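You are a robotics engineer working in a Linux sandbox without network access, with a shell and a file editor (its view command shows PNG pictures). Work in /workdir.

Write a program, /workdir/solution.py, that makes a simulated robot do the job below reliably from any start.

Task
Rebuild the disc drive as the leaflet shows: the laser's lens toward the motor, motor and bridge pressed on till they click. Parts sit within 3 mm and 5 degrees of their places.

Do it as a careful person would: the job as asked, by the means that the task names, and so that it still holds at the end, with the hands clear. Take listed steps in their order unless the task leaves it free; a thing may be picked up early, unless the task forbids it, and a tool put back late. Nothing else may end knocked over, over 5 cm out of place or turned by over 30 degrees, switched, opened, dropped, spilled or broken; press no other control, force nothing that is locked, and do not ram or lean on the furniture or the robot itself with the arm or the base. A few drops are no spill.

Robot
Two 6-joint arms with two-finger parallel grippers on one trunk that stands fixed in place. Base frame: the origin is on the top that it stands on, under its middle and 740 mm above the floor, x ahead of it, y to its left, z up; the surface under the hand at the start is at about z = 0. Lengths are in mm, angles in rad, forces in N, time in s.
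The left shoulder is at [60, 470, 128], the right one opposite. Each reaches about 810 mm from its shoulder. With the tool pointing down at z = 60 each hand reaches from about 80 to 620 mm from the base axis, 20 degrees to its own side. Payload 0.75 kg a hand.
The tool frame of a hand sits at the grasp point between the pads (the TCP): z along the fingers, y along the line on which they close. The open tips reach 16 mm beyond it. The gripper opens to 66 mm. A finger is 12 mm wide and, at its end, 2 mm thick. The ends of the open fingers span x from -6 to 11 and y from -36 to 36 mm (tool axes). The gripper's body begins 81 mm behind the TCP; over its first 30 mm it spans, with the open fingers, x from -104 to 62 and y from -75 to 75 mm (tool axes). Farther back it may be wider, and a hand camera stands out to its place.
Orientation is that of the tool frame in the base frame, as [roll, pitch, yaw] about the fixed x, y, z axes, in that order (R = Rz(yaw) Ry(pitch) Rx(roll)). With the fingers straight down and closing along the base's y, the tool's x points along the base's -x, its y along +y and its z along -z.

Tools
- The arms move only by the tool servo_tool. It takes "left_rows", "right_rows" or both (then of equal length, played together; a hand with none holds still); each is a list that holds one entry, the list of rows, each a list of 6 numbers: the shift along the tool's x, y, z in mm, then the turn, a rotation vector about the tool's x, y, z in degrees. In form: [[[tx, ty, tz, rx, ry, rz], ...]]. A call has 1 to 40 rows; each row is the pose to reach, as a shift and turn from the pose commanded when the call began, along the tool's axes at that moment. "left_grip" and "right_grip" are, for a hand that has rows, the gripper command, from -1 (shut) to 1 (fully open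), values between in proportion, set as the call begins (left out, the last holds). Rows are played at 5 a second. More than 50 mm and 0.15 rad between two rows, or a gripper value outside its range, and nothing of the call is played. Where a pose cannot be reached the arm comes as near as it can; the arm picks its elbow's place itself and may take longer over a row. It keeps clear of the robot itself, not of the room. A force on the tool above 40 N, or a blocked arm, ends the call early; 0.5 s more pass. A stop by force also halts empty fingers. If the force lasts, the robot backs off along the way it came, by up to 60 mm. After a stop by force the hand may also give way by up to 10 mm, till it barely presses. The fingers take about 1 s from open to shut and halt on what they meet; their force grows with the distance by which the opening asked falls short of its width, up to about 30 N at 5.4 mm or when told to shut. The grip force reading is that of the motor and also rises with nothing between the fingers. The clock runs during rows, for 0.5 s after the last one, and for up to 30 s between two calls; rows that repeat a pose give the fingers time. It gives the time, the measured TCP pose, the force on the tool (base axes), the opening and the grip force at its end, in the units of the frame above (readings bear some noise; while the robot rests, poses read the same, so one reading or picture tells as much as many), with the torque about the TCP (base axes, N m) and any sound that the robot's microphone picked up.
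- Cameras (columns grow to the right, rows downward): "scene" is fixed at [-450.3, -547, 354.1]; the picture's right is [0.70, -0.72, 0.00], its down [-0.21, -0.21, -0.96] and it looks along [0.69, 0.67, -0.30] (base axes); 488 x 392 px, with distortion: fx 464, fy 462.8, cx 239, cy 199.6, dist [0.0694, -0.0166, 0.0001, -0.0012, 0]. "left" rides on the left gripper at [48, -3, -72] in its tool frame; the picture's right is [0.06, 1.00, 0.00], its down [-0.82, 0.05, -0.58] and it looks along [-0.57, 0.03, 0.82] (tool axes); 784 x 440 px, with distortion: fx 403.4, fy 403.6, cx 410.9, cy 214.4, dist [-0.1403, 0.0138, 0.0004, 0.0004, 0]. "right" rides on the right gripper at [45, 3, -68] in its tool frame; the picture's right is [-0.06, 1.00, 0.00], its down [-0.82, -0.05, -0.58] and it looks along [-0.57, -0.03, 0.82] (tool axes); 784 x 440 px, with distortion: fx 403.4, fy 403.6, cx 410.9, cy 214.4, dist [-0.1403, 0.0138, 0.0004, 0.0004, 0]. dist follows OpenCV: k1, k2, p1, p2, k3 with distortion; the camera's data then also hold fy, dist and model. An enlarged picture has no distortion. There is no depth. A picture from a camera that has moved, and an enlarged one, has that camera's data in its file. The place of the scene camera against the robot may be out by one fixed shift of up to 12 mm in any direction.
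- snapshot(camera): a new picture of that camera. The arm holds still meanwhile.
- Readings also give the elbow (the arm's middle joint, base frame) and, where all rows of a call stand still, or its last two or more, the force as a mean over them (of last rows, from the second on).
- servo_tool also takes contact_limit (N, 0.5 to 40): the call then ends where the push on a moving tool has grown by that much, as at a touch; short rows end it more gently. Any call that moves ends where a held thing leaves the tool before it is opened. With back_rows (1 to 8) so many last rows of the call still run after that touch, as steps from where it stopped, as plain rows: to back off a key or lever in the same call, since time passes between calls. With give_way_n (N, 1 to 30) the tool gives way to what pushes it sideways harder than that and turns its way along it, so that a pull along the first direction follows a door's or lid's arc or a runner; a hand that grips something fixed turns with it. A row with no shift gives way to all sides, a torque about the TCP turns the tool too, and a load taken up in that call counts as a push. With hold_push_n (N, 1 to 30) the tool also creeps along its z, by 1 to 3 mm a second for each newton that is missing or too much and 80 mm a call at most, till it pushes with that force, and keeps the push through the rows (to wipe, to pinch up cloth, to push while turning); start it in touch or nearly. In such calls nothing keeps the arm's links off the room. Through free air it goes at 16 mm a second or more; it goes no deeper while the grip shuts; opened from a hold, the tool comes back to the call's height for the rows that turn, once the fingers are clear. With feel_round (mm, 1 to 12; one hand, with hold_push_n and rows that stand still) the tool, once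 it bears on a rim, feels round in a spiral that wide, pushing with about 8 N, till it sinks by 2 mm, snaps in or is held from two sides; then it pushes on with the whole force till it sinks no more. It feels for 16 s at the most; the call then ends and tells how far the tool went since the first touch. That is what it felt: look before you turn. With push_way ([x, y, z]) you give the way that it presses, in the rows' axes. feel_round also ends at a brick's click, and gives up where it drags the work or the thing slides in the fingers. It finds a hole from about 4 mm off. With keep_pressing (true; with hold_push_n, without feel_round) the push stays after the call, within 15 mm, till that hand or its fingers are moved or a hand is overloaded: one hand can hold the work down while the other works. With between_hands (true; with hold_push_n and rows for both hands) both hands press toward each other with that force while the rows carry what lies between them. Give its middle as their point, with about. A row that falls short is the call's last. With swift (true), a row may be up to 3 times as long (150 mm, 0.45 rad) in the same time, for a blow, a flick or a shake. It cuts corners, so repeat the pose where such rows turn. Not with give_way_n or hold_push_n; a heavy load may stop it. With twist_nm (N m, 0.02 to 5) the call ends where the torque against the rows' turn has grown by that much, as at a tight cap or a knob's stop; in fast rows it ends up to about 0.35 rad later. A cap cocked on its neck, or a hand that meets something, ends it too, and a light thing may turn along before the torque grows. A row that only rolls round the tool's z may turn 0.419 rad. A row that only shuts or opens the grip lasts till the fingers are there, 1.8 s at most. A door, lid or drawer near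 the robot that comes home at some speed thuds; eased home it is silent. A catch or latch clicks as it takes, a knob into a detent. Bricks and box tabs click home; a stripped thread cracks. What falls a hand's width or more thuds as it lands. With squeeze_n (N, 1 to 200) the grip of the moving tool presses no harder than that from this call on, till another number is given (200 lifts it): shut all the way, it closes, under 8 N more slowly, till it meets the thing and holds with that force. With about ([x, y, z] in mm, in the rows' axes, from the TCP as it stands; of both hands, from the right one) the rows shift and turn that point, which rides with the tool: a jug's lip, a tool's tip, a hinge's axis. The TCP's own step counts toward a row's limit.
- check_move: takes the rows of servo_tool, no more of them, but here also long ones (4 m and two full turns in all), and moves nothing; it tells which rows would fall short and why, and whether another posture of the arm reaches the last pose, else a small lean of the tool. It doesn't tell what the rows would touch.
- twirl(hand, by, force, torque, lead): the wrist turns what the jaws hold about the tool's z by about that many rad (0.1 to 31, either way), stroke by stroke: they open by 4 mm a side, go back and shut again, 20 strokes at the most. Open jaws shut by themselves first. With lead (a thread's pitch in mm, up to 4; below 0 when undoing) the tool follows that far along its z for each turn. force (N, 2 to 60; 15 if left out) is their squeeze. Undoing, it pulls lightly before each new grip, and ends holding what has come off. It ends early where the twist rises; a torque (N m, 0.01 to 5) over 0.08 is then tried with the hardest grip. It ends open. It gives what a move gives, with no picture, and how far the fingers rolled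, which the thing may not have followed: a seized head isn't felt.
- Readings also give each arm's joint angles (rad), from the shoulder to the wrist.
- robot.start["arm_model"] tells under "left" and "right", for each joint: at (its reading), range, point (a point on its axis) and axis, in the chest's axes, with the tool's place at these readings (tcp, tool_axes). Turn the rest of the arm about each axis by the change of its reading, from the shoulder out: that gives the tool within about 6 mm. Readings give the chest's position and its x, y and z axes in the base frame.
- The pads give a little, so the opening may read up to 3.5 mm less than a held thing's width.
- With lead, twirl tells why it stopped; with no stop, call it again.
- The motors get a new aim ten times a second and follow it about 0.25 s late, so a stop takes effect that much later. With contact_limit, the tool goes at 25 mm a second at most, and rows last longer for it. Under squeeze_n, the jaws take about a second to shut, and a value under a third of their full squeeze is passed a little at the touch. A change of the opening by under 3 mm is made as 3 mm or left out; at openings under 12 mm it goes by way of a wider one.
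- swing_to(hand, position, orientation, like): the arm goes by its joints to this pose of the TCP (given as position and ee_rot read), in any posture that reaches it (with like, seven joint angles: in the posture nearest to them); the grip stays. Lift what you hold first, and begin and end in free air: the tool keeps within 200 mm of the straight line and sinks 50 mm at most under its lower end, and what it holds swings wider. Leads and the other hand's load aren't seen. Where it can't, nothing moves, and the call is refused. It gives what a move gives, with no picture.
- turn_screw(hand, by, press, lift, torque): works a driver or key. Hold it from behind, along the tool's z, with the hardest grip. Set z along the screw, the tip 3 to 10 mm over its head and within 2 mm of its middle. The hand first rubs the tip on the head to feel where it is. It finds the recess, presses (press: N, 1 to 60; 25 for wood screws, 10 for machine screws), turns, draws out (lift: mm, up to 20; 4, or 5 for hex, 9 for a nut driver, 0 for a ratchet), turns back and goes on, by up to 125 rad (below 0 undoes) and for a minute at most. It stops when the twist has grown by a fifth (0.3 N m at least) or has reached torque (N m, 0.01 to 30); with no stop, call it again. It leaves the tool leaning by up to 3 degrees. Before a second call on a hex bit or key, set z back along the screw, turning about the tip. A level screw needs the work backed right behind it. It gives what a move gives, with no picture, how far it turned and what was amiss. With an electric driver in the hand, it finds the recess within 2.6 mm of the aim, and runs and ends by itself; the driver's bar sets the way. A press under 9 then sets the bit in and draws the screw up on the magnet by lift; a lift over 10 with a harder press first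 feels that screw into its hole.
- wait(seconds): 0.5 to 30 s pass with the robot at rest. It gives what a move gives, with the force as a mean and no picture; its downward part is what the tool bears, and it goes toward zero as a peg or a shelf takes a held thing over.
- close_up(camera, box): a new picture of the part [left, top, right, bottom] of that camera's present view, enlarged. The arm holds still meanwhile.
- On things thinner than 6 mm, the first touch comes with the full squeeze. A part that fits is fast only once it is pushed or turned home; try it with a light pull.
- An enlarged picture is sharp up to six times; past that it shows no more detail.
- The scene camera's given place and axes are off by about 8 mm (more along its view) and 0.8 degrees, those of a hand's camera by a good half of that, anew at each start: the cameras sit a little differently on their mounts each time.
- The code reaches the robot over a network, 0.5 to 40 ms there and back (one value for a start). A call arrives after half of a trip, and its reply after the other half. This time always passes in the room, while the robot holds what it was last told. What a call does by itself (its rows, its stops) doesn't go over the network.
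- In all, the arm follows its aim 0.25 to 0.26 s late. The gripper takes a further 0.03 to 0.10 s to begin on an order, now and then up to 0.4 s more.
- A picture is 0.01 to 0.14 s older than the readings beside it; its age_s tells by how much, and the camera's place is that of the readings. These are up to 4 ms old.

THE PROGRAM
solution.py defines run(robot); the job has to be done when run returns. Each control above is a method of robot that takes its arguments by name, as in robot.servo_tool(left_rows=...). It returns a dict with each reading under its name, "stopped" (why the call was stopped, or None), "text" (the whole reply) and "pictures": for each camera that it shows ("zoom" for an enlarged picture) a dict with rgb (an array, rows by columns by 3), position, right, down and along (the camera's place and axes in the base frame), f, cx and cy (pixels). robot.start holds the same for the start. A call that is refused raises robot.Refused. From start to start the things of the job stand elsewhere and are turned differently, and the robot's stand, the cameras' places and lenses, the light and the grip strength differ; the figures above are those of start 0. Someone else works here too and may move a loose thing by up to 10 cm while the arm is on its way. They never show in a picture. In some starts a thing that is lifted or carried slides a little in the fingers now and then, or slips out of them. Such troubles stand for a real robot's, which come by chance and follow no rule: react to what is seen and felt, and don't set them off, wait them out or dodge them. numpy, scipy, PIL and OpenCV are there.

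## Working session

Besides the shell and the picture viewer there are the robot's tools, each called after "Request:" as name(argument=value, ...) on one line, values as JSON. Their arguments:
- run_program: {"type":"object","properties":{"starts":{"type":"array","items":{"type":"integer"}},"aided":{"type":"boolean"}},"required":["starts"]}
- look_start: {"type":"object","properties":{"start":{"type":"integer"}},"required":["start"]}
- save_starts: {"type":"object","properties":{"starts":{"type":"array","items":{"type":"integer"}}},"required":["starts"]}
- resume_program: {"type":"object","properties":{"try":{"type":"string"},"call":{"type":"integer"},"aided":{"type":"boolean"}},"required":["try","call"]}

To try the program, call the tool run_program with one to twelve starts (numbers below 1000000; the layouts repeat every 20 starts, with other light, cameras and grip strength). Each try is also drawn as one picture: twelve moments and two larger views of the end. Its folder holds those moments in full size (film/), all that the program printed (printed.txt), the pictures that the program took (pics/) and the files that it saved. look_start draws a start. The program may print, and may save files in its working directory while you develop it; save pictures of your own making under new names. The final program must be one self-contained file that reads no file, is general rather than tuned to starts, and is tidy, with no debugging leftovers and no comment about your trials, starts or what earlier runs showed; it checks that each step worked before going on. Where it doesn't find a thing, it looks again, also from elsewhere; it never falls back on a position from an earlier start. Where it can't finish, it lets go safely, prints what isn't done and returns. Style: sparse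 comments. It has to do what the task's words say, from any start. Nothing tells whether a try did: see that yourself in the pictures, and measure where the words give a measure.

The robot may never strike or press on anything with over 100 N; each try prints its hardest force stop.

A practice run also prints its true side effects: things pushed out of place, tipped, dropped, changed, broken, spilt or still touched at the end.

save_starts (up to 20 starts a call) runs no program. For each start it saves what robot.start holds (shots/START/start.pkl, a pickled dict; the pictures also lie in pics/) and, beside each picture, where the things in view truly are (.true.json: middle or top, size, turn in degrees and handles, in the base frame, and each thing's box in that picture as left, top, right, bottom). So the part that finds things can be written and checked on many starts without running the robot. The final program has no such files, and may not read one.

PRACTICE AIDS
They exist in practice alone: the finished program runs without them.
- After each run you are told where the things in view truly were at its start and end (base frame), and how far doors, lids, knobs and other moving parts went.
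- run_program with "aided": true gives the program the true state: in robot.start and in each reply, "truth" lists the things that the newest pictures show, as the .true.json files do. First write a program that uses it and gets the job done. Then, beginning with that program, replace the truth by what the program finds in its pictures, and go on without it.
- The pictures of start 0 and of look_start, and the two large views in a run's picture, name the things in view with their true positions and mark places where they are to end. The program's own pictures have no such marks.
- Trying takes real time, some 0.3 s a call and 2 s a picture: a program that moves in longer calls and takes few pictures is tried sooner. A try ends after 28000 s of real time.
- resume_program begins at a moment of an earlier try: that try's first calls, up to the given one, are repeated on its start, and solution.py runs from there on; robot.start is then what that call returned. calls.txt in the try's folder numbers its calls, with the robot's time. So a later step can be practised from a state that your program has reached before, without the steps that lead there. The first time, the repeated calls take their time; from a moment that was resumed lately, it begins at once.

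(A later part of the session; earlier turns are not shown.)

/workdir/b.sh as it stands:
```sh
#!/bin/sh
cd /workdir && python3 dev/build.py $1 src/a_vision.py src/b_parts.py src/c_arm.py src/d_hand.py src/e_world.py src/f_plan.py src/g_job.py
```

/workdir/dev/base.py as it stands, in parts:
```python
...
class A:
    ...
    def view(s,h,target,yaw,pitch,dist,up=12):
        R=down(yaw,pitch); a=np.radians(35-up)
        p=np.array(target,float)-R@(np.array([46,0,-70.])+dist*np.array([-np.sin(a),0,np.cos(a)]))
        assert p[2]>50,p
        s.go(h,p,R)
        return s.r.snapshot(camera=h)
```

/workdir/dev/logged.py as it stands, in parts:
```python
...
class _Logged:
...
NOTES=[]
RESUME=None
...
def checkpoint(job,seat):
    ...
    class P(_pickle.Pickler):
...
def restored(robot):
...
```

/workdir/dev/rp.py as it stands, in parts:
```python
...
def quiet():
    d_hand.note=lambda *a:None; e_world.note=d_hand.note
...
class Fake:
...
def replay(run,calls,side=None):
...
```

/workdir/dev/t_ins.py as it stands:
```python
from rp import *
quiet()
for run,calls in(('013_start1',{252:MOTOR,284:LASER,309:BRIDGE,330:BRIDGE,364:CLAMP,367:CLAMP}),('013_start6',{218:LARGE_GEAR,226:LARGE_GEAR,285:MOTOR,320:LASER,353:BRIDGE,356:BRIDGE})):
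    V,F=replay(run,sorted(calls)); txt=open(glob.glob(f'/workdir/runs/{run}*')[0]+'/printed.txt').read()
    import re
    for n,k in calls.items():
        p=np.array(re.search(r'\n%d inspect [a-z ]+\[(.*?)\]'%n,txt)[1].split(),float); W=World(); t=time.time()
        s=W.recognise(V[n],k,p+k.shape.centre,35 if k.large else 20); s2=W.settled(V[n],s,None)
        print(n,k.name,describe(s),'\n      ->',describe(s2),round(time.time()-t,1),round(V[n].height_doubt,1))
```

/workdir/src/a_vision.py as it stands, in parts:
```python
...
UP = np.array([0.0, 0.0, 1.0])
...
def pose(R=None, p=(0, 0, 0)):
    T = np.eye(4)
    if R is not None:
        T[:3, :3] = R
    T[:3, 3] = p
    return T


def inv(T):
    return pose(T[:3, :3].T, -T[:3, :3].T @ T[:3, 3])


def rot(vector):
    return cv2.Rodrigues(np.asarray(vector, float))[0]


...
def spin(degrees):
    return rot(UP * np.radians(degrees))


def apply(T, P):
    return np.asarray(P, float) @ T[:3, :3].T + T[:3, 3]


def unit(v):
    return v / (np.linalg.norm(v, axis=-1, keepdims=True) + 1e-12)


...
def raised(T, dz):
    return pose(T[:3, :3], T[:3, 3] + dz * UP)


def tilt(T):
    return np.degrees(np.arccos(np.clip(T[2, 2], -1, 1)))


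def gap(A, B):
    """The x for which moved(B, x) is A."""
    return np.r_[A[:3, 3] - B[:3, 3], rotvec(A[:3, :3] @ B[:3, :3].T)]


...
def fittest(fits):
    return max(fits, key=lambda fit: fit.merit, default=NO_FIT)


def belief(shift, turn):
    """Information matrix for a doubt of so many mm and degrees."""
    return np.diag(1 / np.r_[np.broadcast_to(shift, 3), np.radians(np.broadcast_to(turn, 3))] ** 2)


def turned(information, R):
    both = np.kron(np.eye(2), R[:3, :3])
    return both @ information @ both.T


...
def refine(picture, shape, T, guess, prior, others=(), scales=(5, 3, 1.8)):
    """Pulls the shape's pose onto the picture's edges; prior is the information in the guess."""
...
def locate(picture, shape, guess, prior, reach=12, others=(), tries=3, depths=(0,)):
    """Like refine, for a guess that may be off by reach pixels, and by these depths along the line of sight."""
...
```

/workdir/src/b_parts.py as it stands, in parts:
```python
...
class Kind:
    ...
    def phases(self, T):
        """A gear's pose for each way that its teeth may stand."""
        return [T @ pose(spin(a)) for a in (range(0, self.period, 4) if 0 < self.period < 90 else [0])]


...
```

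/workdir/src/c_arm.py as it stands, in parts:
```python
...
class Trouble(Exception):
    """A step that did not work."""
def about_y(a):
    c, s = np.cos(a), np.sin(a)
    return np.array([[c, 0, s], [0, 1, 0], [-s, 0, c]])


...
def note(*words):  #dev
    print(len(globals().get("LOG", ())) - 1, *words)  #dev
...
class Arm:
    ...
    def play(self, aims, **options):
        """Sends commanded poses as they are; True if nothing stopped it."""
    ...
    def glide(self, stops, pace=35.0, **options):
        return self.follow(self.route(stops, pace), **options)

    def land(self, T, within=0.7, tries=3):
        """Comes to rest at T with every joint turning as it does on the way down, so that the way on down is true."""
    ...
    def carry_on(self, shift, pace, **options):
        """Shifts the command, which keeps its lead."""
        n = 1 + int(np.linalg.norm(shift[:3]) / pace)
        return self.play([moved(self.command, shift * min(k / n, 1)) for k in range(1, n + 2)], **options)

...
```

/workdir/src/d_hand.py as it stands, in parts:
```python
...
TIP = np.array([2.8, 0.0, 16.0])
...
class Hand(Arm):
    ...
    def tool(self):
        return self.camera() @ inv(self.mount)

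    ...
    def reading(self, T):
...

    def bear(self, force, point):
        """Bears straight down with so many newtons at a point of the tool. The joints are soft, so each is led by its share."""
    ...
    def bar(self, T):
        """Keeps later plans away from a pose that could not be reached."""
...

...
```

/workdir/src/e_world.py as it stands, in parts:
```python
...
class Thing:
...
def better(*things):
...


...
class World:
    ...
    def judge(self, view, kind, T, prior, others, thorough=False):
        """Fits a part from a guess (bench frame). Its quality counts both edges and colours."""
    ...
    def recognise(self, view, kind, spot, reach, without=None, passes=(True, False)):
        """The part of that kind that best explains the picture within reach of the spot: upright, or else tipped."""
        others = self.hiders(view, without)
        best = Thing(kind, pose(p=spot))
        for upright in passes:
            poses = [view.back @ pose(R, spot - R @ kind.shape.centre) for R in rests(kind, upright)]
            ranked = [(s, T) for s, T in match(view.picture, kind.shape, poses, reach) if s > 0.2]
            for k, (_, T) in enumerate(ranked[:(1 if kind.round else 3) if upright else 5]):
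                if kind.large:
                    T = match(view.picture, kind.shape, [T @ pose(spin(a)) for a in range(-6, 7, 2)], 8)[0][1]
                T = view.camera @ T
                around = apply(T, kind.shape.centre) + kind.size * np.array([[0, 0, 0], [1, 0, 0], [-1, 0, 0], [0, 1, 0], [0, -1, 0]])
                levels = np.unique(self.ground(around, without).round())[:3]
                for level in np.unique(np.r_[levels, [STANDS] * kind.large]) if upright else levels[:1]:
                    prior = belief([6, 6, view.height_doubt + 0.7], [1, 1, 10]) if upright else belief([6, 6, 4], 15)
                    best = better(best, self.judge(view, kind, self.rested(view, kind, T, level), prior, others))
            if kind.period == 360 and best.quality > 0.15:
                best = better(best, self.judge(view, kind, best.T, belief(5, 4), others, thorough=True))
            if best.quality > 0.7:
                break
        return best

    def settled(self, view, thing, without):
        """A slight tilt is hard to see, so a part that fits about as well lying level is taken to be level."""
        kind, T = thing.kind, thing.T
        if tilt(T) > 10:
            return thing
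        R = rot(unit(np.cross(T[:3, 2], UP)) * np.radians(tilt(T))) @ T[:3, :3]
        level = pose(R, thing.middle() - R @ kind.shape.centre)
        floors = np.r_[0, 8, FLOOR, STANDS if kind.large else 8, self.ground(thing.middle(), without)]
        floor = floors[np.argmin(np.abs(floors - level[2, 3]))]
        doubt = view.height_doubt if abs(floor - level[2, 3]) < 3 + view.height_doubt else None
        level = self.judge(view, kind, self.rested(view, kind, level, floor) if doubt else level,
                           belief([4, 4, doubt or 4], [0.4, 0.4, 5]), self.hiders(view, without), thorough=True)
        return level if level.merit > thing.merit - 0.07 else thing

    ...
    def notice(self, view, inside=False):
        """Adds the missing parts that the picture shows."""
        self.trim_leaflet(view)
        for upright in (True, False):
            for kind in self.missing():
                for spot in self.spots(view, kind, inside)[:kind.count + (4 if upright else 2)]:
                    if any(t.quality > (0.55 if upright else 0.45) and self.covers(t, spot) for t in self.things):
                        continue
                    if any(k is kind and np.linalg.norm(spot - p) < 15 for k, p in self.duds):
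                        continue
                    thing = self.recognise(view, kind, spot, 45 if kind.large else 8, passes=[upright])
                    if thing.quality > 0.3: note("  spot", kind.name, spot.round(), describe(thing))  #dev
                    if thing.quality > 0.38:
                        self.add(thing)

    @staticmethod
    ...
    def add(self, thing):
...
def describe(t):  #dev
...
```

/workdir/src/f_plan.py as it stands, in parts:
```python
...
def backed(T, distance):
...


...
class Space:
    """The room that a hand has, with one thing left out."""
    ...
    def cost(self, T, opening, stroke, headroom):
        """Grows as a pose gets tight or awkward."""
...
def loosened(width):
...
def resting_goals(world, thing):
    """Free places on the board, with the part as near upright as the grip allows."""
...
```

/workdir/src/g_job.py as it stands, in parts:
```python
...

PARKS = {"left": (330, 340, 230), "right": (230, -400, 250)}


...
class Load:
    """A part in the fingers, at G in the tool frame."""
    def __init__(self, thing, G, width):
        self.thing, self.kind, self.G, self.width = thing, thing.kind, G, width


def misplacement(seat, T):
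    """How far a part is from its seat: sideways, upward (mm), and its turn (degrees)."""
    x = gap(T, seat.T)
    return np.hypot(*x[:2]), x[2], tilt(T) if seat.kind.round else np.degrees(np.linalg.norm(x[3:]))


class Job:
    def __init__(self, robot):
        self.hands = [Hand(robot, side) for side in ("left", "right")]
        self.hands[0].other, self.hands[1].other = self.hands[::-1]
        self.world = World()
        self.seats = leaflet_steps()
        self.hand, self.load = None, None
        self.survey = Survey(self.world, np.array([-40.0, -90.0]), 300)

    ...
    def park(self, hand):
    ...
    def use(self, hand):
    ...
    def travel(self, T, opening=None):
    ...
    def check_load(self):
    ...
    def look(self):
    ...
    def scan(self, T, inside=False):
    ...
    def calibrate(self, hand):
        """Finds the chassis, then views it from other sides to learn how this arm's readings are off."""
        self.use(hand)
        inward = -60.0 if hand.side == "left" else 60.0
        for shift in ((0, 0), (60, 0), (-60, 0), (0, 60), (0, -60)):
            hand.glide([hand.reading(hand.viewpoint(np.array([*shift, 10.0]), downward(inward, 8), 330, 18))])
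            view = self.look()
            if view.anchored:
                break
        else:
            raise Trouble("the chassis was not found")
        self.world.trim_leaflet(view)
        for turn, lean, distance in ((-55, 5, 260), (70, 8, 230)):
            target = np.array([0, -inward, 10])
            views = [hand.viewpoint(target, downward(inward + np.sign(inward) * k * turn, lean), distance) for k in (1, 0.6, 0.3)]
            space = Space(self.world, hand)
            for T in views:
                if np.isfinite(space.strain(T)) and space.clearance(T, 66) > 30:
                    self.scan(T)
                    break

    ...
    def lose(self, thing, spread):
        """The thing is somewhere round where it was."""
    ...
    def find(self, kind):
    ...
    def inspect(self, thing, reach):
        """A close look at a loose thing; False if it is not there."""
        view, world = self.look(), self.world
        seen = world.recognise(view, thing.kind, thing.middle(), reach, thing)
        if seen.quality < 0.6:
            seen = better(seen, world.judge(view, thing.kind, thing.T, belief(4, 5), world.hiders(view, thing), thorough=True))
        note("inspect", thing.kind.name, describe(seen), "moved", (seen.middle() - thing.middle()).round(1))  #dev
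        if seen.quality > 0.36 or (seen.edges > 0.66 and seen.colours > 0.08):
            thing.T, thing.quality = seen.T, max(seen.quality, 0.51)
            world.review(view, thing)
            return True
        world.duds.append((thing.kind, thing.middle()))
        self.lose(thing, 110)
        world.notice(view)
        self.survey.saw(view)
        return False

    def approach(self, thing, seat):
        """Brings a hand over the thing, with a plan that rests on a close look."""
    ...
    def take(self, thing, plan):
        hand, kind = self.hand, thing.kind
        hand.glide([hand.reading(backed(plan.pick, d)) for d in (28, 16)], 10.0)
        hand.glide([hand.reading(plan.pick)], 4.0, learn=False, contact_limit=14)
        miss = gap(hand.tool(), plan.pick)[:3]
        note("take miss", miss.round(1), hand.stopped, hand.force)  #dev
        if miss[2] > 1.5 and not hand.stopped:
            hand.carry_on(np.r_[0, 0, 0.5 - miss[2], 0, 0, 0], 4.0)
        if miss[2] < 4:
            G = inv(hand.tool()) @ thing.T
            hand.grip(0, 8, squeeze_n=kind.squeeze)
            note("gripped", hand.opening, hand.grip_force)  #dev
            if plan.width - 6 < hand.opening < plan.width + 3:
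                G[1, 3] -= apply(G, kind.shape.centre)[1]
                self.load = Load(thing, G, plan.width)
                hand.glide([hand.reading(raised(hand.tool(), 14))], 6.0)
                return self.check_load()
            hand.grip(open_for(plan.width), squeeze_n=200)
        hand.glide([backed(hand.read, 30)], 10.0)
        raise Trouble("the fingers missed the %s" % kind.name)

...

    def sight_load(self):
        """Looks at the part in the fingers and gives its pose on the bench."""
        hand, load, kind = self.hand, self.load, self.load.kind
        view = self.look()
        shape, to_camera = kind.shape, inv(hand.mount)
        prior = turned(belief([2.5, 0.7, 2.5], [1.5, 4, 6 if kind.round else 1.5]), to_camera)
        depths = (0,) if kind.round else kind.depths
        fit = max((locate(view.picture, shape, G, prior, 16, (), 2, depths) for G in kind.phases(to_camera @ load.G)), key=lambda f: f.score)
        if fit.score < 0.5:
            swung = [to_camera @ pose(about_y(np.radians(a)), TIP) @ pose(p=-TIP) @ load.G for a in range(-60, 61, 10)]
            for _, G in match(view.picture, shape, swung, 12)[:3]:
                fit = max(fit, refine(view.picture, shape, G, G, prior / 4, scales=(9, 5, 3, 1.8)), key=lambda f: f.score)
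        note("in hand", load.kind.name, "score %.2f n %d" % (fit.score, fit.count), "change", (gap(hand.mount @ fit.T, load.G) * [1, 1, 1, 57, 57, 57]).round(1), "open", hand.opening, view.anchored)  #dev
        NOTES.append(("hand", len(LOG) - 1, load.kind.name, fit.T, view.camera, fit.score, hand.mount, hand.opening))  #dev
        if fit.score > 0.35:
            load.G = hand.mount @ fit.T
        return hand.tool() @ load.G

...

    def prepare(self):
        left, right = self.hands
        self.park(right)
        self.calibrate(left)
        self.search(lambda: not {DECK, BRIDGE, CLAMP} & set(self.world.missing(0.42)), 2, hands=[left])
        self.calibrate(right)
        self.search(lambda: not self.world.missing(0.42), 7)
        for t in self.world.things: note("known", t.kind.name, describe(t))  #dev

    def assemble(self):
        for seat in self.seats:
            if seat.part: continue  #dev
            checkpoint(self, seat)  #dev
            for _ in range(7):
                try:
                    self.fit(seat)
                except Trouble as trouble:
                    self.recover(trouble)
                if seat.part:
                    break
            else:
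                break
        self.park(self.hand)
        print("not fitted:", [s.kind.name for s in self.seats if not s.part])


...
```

```bash
cd /workdir && cat > dev/ed.py <<'E'
def edit(p,pairs):
    p='/workdir/src/'+p; s=open(p).read()
    for a,b in pairs:
        assert s.count(a)==1,(p,a,s.count(a))
        s=s.replace(a,b)
    open(p,'w').write(s)
def between(p,a,b,new):
    p='/workdir/src/'+p; s=open(p).read(); assert s.count(a)==1,(a,s.count(a))
    i=s.index(a); j=s.index(b,i+1) if b else len(s)
    open(p,'w').write(s[:i]+new+s[j:])
E
cd dev && python3 - <<'E'
from ed import *
edit('e_world.py',[
('''            if kind.period == 360 and best.quality > 0.15:
''','''            if kind.large and best.edges > 0.3 and best.quality < 0.62:
                best = better(best, self.slid(view, best, others))
            if kind.period == 360 and best.quality > 0.15:
'''),
('''    def settled(self''','''    def slid(self, view, thing, others):
        """A long part looks much the same when shifted along its length or turned end for end, so those are tried too."""
        kind = thing.kind
        length = np.ptp(kind.shape.cloud, axis=0)[:2]
        along, prior = np.eye(3)[np.argmax(length)], turned(belief(4, 3), view.back)
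        guesses = [view.back @ thing.T @ pose(spin(a), d * along) for a in (0, 180) for d in np.arange(-0.3, 0.31, 0.04) * length.max()]
        fit = fittest(refine(view.picture, kind.shape, G, G, prior, others, (10, 5, 2)) for G in guesses)
        return self.judge(view, kind, view.camera @ fit.T, belief(4, 3), others)

    def settled(self'''),
])
E
sed -i 's/{252:MOTOR,284:LASER,309:BRIDGE,330:BRIDGE,364:CLAMP,367:CLAMP}/{309:BRIDGE,330:BRIDGE}/; s/{218:LARGE_GEAR,226:LARGE_GEAR,285:MOTOR,320:LASER,353:BRIDGE,356:BRIDGE}/{353:BRIDGE,356:BRIDGE}/' t_ins.py; python3 t_ins.py
```

```text
309 bridge [ 85.3 220.8  17. ] yaw -0.2 tilt 2.1 q 0.56 (e 0.79 m 0.79 c 0.49) 
      -> [ 85.1 221.   16.6] yaw -0.2 tilt 0.7 q 0.56 (e 0.78 m 0.78 c 0.51) 3.3 1.0
330 bridge [ 84.9 220.6  16.3] yaw -0.0 tilt 0.7 q 0.68 (e 0.90 m 0.90 c 0.58) 
      -> [ 84.8 220.6  16.4] yaw -0.0 tilt 0.4 q 0.68 (e 0.90 m 0.89 c 0.58) 1.7 0.8
353 bridge [ 80.6 122.5  15.3] yaw 176.7 tilt 0.9 q 0.09 (e 0.15 m 0.15 c 0.36) 
      -> [ 81.5 125.6  17.2] yaw 176.1 tilt 0.2 q 0.12 (e 0.19 m 0.19 c 0.42) 1.9 1.1
356 bridge [ 84.9 222.   17. ] yaw 0.0 tilt 0.1 q 0.53 (e 0.78 m 0.78 c 0.46) 
      -> [ 84.9 222.   17. ] yaw 0.0 tilt 0.1 q 0.53 (e 0.78 m 0.79 c 0.46) 4.6 0.8
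```

```bash
cd /workdir/dev && python3 - <<'E'
from ed import *
edit('e_world.py',[('''                        self.add(thing)
''','''                        self.add(self.settled(view, thing))
'''),('def settled(self, view, thing, without):','def settled(self, view, thing, without=None):')])
edit('g_job.py',[
('''PARKS = {"left": (330, 340, 230), "right": (230, -400, 250)}
''','''NUDGES = [(0, 0), (0, 0), (1, 0), (-1, 0), (0, 1), (0, -1)]
HARDEST_PRESS = 35.0
'''),
('''        self.thing, self.kind, self.G, self.width = thing, thing.kind, G, width
''','''        self.thing, self.kind, self.G, self.width = thing, thing.kind, G, width
        self.origin, self.score = thing.T, 0.65
'''),
('''def misplacement(seat, T):
    """How far a part is from its seat: sideways, upward (mm), and its turn (degrees)."""
    x = gap(T, seat.T)
    return np.hypot(*x[:2]), x[2], tilt(T) if seat.kind.round else np.degrees(np.linalg.norm(x[3:]))
''','''def misplacement(kind, T, goal):
    """How far a part is from its goal: sideways, upward (mm), and its turn (degrees)."""
    x = gap(T, goal)
    return np.hypot(*x[:2]), x[2], tilt(T) if kind.round else np.degrees(np.linalg.norm(x[3:]))
'''),
('''        self.hands[0].other, self.hands[1].other = self.hands[::-1]
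''',''),
('''            self.use(hand)
            self.scan(T, inside)
''','''            self.use(hand)
            try:
                self.scan(T, inside)
            except Trouble:
                hand.bar(T)
'''),
('''        if seen.quality < 0.6:
            seen = better(seen, world.judge(view, thing.kind, thing.T, belief(4, 5), world.hiders(view, thing), thorough=True))
''','''        if seen.quality < 0.6:
            seen = better(seen, world.judge(view, thing.kind, thing.T, belief(4, 5), world.hiders(view, thing), thorough=True))
        seen = world.settled(view, seen, thing)
'''),
('''        miss = gap(hand.tool(), plan.pick)[:3]
        note("take miss", miss.round(1), hand.stopped, hand.force)  #dev
        if miss[2] > 1.5 and not hand.stopped:
            hand.carry_on(np.r_[0, 0, 0.5 - miss[2], 0, 0, 0], 4.0)
        if miss[2] < 4:
''','''        for corrections in range(3):
            miss = gap(hand.tool(), plan.pick)[:3]
            note("take miss", miss.round(1), hand.stopped, hand.force)  #dev
            if corrections == 2 or hand.stopped or (miss[2] < 1.5 and np.hypot(*miss[:2]) < 1.5):
                break
            hand.carry_on(np.r_[-miss, 0, 0, 0], 4.0)
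        if miss[2] < 4:
'''),
])
between('g_job.py','    def sight_load(self):','    def prepare(self):','''    def sight_load(self, view):
        """Finds the part in the fingers, where it may have slid or swung, and gives its pose on the bench."""
        hand, load, kind = self.hand, self.load, self.load.kind
        shape, to_camera = kind.shape, inv(hand.mount)
        prior = turned(belief([2.5, 0.7, 2.5], [1.5, 4, 6 if kind.round else 1.5]), to_camera)
        depths = (0,) if kind.round else kind.depths
        fit = fittest(locate(view.picture, shape, G, prior, 16, (), 2, depths) for G in kind.phases(to_camera @ load.G))
        if fit.score < load.score - 0.1:
            swings = [pose(about_y(np.radians(a)), TIP + [0, 0, sunk]) @ pose(p=-TIP) for sunk in (0, 5) for a in (
                range(-24, 25, 6) if kind.large else range(-96, 97, 12))]
            other = fittest(locate(view.picture, shape, to_camera @ swing @ load.G, prior / 2, 30, (), 1) for swing in swings)
            other = fittest(locate(view.picture, shape, G, prior, 6, (), 1, depths) for G in kind.phases(other.T))
            fit = other if other.merit > fit.merit + 0.05 else fit
        note("in hand", load.kind.name, "score %.2f m %.2f n %d" % (fit.score, fit.merit, fit.count), "change", (gap(hand.mount @ fit.T, load.G) * [1, 1, 1, 57, 57, 57]).round(1), "open", hand.opening, view.anchored)  #dev
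        NOTES.append(("hand", len(LOG) - 1, load.kind.name, fit.T, view.camera, fit.score, hand.mount, hand.opening))  #dev
        if fit.score > 0.35:
            load.G = hand.mount @ fit.T
        load.score = max(fit.score, 0.5)
        return hand.tool() @ load.G

    def sight_seat(self, view, seat):
        """Where the seat is in this view: the part that carries it has some play."""
        if seat.base:
            base, guess = seat.base, view.back @ seat.base.T
            hiders = self.world.hiders(view, base.part) + [(self.load.kind.shape, inv(self.hand.mount) @ self.load.G, 1.0)]
            fit = refine(view.picture, base.kind.shape, guess, guess, turned(belief([0.8, 0.8, 0.4], 0.4), view.back), hiders, (7, 4, 2.5, 1.8))
            note("base", round(fit.score, 2), fit.count, (gap(view.camera @ fit.T, base.T) * [1, 1, 1, 57, 57, 57]).round(1))  #dev
            if fit.score > 0.5 and fit.count > 50:
                return view.camera @ fit.T @ inv(base.T) @ seat.T
        return seat.T

    def aim(self, goal, height):
        """The tool pose that holds the load so high over the goal; a round part keeps its turn and a slight tilt."""
        load = self.load
        if load.kind.round:
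            M = self.hand.tool() @ load.G
            righting = unit(np.cross(M[:3, 2], UP)) * np.radians(max(tilt(M) - 1.5, 0))
            goal = pose(rot(righting) @ M[:3, :3], goal[:3, 3])
        return raised(goal, height) @ inv(load.G)

    def line_up(self, seat, height, nudge, tightness):
        """Brings the load straight over its seat; tightness is what the plan took the pose at the seat to cost."""
        hand, kind = self.hand, seat.kind
        space = Space(self.world, hand, self.load.thing)
        for k in range(6):
            view = self.look()
            M = self.sight_load(view)
            goal = pose(p=(*nudge, 0)) @ self.sight_seat(view, seat)
            aside, up, turn = misplacement(kind, M, goal)
            note("line up", (M[:3, 3] - goal[:3, 3]).round(1), "turn %.1f" % turn)  #dev
            if tilt(M) > 30 or space.cost(self.aim(goal, 0), loosened(self.load.width), 4, 45) > tightness + 15:
                raise Trouble("the %s has shifted in the fingers" % kind.name)
            slack = 1 + 0.2 * k
            if aside < 0.7 * slack and abs(up - height) < 3 and turn < (0.6 if kind.large else 3.0) * slack and k:
                break
            hand.land(hand.reading(self.aim(goal, height)))
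            self.check_load()

    def lower(self, seat, height):
        """Goes straight down with the load; True if it has then sunk into its seat about so far."""
        hand = self.hand
        drop = (hand.tool() @ self.load.G)[2, 3] - seat.T[2, 3] - height
        hand.carry_on(gap(hand.reading(raised(hand.tool(), -drop)), hand.read), 2.5, contact_limit=18)
        self.check_load()
        M = self.sight_load(self.look())
        aside, up, turn = misplacement(seat.kind, M, seat.T)
        note("lowered to", height, (M[:3, 3] - seat.T[:3, 3]).round(1), "turn %.1f" % turn, "force", hand.force, hand.stopped and hand.stopped[:20])  #dev
        return aside < 2.8 and up < max(height + 4, 3.5 if seat.clicks else 0)

    def clicked(self):
        return bool(self.hand.sounds) and self.hand.sounds[-1] != "pop"

    def press(self):
        """Presses down harder and harder until it clicks, and eases off again."""
        hand = self.hand
        middle, top, force = self.load.G[:3, 3], hand.tool()[2, 3], 3.0
        while not self.clicked() and hand.force[2] < HARDEST_PRESS and force < 60 and hand.tool()[2, 3] > top - 7 and not hand.stopped:
            force += np.clip((HARDEST_PRESS - hand.force[2]) / 3, 2, 4)
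            hand.bear(force, middle)
            note("press", round(force), round(hand.tool()[2, 3] - top, 1), hand.force, hand.stopped)  #dev
        hand.bear(2.0, middle)
        return self.clicked()

    def insert(self, seat, tightness):
        hand, unclicked = self.hand, 0
        hand.sounds = []
        for nudge in np.array(NUDGES) * (1.0 if seat.base else 1.6):
            self.line_up(seat, seat.depth + 3.5, nudge, tightness)
            if (seat.depth < 10 or self.lower(seat, seat.depth - 8)) and self.lower(seat, -1.5):
                hand.stopped = None
                if not seat.clicks or self.press():
                    return
                unclicked += 1
            hand.glide([hand.reading(raised(hand.tool(), seat.T[2, 3] + seat.depth + 8 - (hand.tool() @ self.load.G)[2, 3]))], 5.0)
            self.check_load()
            if unclicked == 2:
                raise Trouble("the %s would not click" % seat.kind.name)
        raise Trouble("the %s would not go in" % seat.kind.name)

    def release(self):
        hand, load = self.hand, self.load
        load.thing.T = hand.tool() @ load.G
        hand.grip(loosened(load.width), 4, squeeze_n=200)
        self.load = None
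        clear = raised(hand.tool(), 24)
        hand.glide([hand.reading(clear), hand.reading(backed(clear, 20))], np.array([8.0, 14.0]))

    def put_down(self, goal):
        """Sets the load down on a free place."""
        hand, load = self.hand, self.load
        cloud = load.kind.shape.cloud
        floor = apply(goal, cloud)[:, 2].min()
        self.travel(raised(goal, 16) @ inv(load.G))
        lowest = apply(self.sight_load(self.look()), cloud)[:, 2].min()
        hand.glide([hand.reading(raised(hand.tool(), floor + 0.5 - lowest))], 4.0, learn=False, contact_limit=14)
        self.release()
        self.inspect(load.thing, 25)

    def sits(self, view, seat, thing):
        seen = self.world.judge(view, seat.kind, seat.T, belief([2, 2, 1.5], [1.5, 1.5, 4]), self.world.hiders(view, thing), thorough=True)
        aside, up, turn = misplacement(seat.kind, seen.T, seat.T)
        note("verify", seat.kind.name, describe(seen), "off", (seen.T[:3, 3] - seat.T[:3, 3]).round(1))  #dev
        NOTES.append(("seat", len(LOG) - 1, seat.kind.name, view.back @ seen.T, view.camera, seen.quality, self.hand.mount, self.hand.opening))  #dev
        return seen.edges > 0.5 and seen.colours > 0.05 and aside < 2.5 and up < 2.5 and turn < 5

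    def fit(self, seat):
        thing = self.find(seat.kind)
        thing.failures += 1
        plan = self.approach(thing, seat)
        self.take(thing, plan)
        if not plan.seat:
            thing.failures -= 1
            return self.put_down(plan.goal)
        place = plan.goal @ inv(self.load.G)
        self.travel(raised(place, seat.depth + 12))
        self.insert(seat, min(Space(self.world, self.hand, thing).cost(place, loosened(plan.width), 4, 45), 30))
        self.release()
        if not self.sits(self.look(), seat, thing) or (seat.clicks and not self.clicked()):
            self.inspect(thing, 20)
            raise Trouble("the %s does not sit right" % seat.kind.name)
        thing.T, thing.seat, seat.part = seat.T, seat, thing

    def rid(self):
        """Sets the load down where it came from or on another free place."""
        hand, load = self.hand, self.load
        space, grip = Space(self.world, hand, load.thing), inv(load.G)
        goals = resting_goals(self.world, load.thing)(grip)
        if (np.abs(load.origin[:2, 3]) > [90, 100]).any() and tilt(hand.tool() @ load.G) < 30 and tilt(load.origin) < 3:
            goals.append((-2.0, load.origin))
        costs = np.array([extra + space.cost(goal @ grip, loosened(load.width), 4, 45) for extra, goal in goals])
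        for k in np.argsort(costs)[:4]:
            try:
                if self.load and np.isfinite(costs[k]):
                    self.put_down(goals[k][1])
            except Dropped:
                return
            except Trouble as trouble:
                print("trouble:", trouble)

    def recover(self, trouble):
        """Leaves the hand empty and in free air."""
        print("trouble:", trouble)
        hand, load = self.hand, self.load
        if load and not isinstance(trouble, Dropped):
            self.rid()
        if self.load:
            load.thing.T = hand.tool() @ load.G
            self.load = None
            self.lose(load.thing, 130)
            hand.grip(loosened(load.width), 3, squeeze_n=200)
            hand.glide([raised(hand.read, 30)], 10.0)

''')
between('g_job.py','    def assemble(self):',None,'''    def notice_pops(self):
        """A pop tells that the part last pressed on has come off again."""
        pressed = [seat for seat in self.seats if seat.clicks and seat.part]
        for hand in self.hands:
            if pressed and hand.sounds[-1:] == ["pop"]:
                pressed[-1].part.seat, pressed[-1].part = None, None
            hand.sounds = []

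    def assemble(self):
        tries = {seat: 0 for seat in self.seats}
        while True:
            seat = next((seat for seat in self.seats if not seat.part), None)
            if seat is None or tries[seat] == 8:
                return
            if not tries[seat]: checkpoint(self, seat)  #dev
            tries[seat] += 1
            try:
                self.fit(seat)
            except Trouble as trouble:
                self.recover(trouble)
            self.notice_pops()

    def finish(self):
        """Takes the hand clear and tells what is not done."""
        try:
            self.park(self.hand)
        except Trouble:
            self.hand.glide([raised(self.hand.read, 40)])
        undone = [seat.kind.name for seat in self.seats if not seat.part]
        print("not fitted: " + ", ".join(undone) if undone else "the drive is rebuilt")


def run(robot):
    job = Job(robot)
    if RESUME: job = restored(robot)  #dev
    try:
        if RESUME: job.prepare = lambda: None  #dev
        job.prepare()
        job.assemble()
    except Trouble as trouble:
        print("trouble:", trouble)
    job.finish()
''')
E
cd .. && ./b.sh && cd dev && cat > t_base.py <<'E'
from rp import *
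quiet()
import g_job
g_job.LOG=[0]; g_job.NOTES=[]; g_job.note=lambda *a:print('    ',*a)
for run,calls in(('013_start1',(264,266,298,300,340,345,347)),('013_start6',(299,301,335,337,342,344,366,370,372,386,409))):
    F=Fake(run); side={F.P[c]['hand'] for c in calls}
    V,F=replay(run,sorted(calls)); J=Job(F); S={s.kind.name:s for s in J.seats}
    for s in J.seats[:7]: s.part=Thing(s.kind,s.T); s.part.seat=s; J.world.things.append(s.part)
    for n in F.N:
        if n[0]=='hand' and n[1] in calls:
            v=V[n[1]]; v.camera=n[4]; v.back=inv(n[4]); h=J.hand=J.hands[F.P[n[1]]['hand']=='right']; h.mount=n[6]; h.tool=lambda:n[4]@inv(n[6]); k=S[n[2]].kind
            J.load=Load(Thing(k,np.eye(4)),n[6]@n[3],0); t=time.time(); print(n[1])
            M=J.sight_load(v); G=J.sight_seat(v,S[n[2]]); print('     old',(n[4]@n[3])[:3,3]-S[n[2]].T[:3,3],'new',M[:3,3]-S[n[2]].T[:3,3],'rel',gap(M,G)*[1,1,1,57,57,57],round(time.time()-t,1))
E
python3 t_base.py
```

```text
1908 lines
264
     in hand motor score 0.66 m 0.66 n 142 change [-0.5 -0.  -0.2 -0.  -0.3  0.1] open 66.1 True
     base 0.63 567 [ 0.5 -0.5  0.  -0.1  0.3 -0.2]
     old [ 0.18 -0.48  8.18] new [0.33 0.03 8.41] rel [-0.14  0.43  8.3   1.02 -0.84 30.32] 0.1
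266
     in hand motor score 0.70 m 0.70 n 144 change [-0.5 -0.1 -0.3  0.  -0.1 -0. ] open 66.1 True
     base 0.65 572 [ 0.4 -0.5  0.  -0.   0.3 -0.2]
     old [ 0.18 -0.09  1.46] new [0.36 0.34 1.8 ] rel [-0.04  0.74  1.69 -0.17  0.01 30.26] 0.1
298
     in hand laser block score 0.88 m 0.86 n 225 change [ 0.1 -0.1  0.2  0.2 -0.6  0.2] open 66.1 True
     base 0.8 268 [ 0.   0.1  0.  -0.1  0.1 -0.1]
     old [0.42 0.33 8.11] new [0.33 0.24 7.9 ] rel [ 0.3   0.16  7.9   1.36 -0.79  0.53] 0.1
300
     in hand laser block score 0.84 m 0.81 n 225 change [ 0.1 -0.3  0.2  0.8 -0.7  0.3] open 66.1 True
     base 0.76 267 [ 0.1  0.2 -0.1 -0.  -0.1 -0.1]
     old [ 0.95  0.75 -0.01] new [ 0.9   0.48 -0.24] rel [ 0.81  0.3  -0.22  0.04 -1.39  0.05] 0.1
340
     in hand bridge score 0.84 m 0.84 n 514 change [-0.1 -0.   0.2 -0.3  0.1 -0.1] open 66.1 False
     old [-0.92 -1.21 20.19] new [-0.96 -1.29 19.99] rel [-0.96 -1.29 19.99  0.23 -1.29 -0.14] 0.4
345
     in hand bridge score 0.85 m 0.85 n 515 change [-0.2 -0.1  0.1 -0.2  0.2 -0.1] open 66.1 False
     old [-0.48  0.78 13.18] new [-0.55  0.62 13.  ] rel [-0.55  0.62 13.    0.21 -0.19  0.17] 0.4
347
     in hand bridge score 0.86 m 0.87 n 515 change [-0.3 -0.   0.2 -0.4  0.1 -0.1] open 66.1 False
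     old [-0.55  0.41  1.38] new [-0.57  0.12  1.1 ] rel [-0.57  0.12  1.1  -0.11 -0.55  0.24] 0.4
299
     in hand motor score 0.71 m 0.70 n 137 change [-0.5  0.  -0.4 -0.2 -0.5  0.3] open 66.0 True
     base 0.62 455 [ 0.4 -0.4  0.  -0.1  0.4  0.1]
     old [ 0.31 -0.24  8.26] new [ 0.46 -0.68  8.65] rel [ 0.03 -0.26  8.49 -0.35  0.3  -0.91] 0.1
301
     in hand motor score 0.70 m 0.71 n 139 change [-0.4  0.  -0.4 -0.1 -0.5 -0. ] open 66.0 True
     base 0.59 460 [ 0.4 -0.4  0.   0.   0.2  0.2]
     old [ 0.57 -0.75  1.19] new [ 0.71 -1.17  1.61] rel [ 0.3  -0.64  1.52  0.03  0.58 -0.75] 0.1
335
     in hand laser block score 0.78 m 0.77 n 190 change [ 0.1 -0.  -0.   0.3 -0.6  0.2] open 66.0 True
     base 0.6 603 [-0.3 -0.5 -0.1 -0.7 -0.3 -0.5]
     old [-0.02  0.61  8.35] new [0.01 0.46 8.37] rel [ 0.29  1.15  8.29  1.53 -0.22 -0.01] 0.2
337
     in hand laser block score 0.82 m 0.81 n 190 change [ 0.1 -0.   0.   0.4 -0.5  0.5] open 66.0 True
     base 0.63 588 [-0.2 -0.3  0.2 -0.8 -0.5 -0.4]
     old [0.47 0.14 3.94] new [ 0.52 -0.01  3.92] rel [ 0.7   0.45  3.52  1.87  0.62 -0.34] 0.2
342
     in hand laser block score 0.78 m 0.77 n 190 change [ 0.2  0.2 -0.1 -0.6 -0.5 -0.2] open 66.0 True
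     base 0.59 604 [-0.4 -0.  -0.1 -0.8 -0.3 -0.3]
     old [0.63 0.42 9.32] new [0.43 0.22 9.45] rel [0.81 0.32 9.45 1.13 0.56 0.26] 0.2
344
     in hand laser block score 0.77 m 0.76 n 191 change [ 0.4  0.  -0.2  0.2 -0.2  0.2] open 66.0 True
     base 0.63 604 [-0.2 -0.1  0.2 -0.5 -0.6 -0.2]
     old [0.36 0.14 0.97] new [ 0.34 -0.22  1.2 ] rel [ 0.63 -0.03  0.75 -0.63  0.31 -0.  ] 0.2
366
     in hand bridge score 0.79 m 0.80 n 462 change [-0.2  0.1  0.7 -0.2 -0.2  0. ] open 66.0 False
     old [-0.58  1.11 18.78] new [-0.49  0.88 18.11] rel [-0.49  0.88 18.11  0.95 -5.76 -0.36] 0.4
370
     in hand bridge score 0.79 m 0.75 n 460 change [-2.6 -0.4  1.9  4.7  0.1 -0. ] open 66.0 False
     old [ 3.33  1.58 14.34] new [ 2.7  -1.06 12.52] rel [ 2.7  -1.06 12.52 -0.29  0.   -0.03] 0.4
372
     in hand bridge score 0.77 m 0.72 n 460 change [-2.7 -0.4  2.   4.9  0.1 -0. ] open 66.0 False
     old [ 1.09 -1.09 12.57] new [ 0.28 -3.77 10.72] rel [ 0.28 -3.77 10.72  0.15  4.42 -0.15] 0.3
386
     in hand bridge score 0.77 m 0.71 n 460 change [-2.8 -0.5  2.   5.3  0.1 -0.1] open 66.0 False
     old [ 1.62 -0.4  10.63] new [ 0.76 -3.25  8.79] rel [ 0.76 -3.25  8.79  0.13  5.64  0.05] 0.4
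409
     in hand bridge score 0.79 m 0.69 n 456 change [-3.1 -0.6  2.3  6.8  0.2 -0.4] open 66.0 False
     old [ 2.82 -2.38 10.52] new [ 1.78 -5.62  8.55] rel [ 1.78 -5.62  8.55  0.    7.19  0.03] 0.3
```

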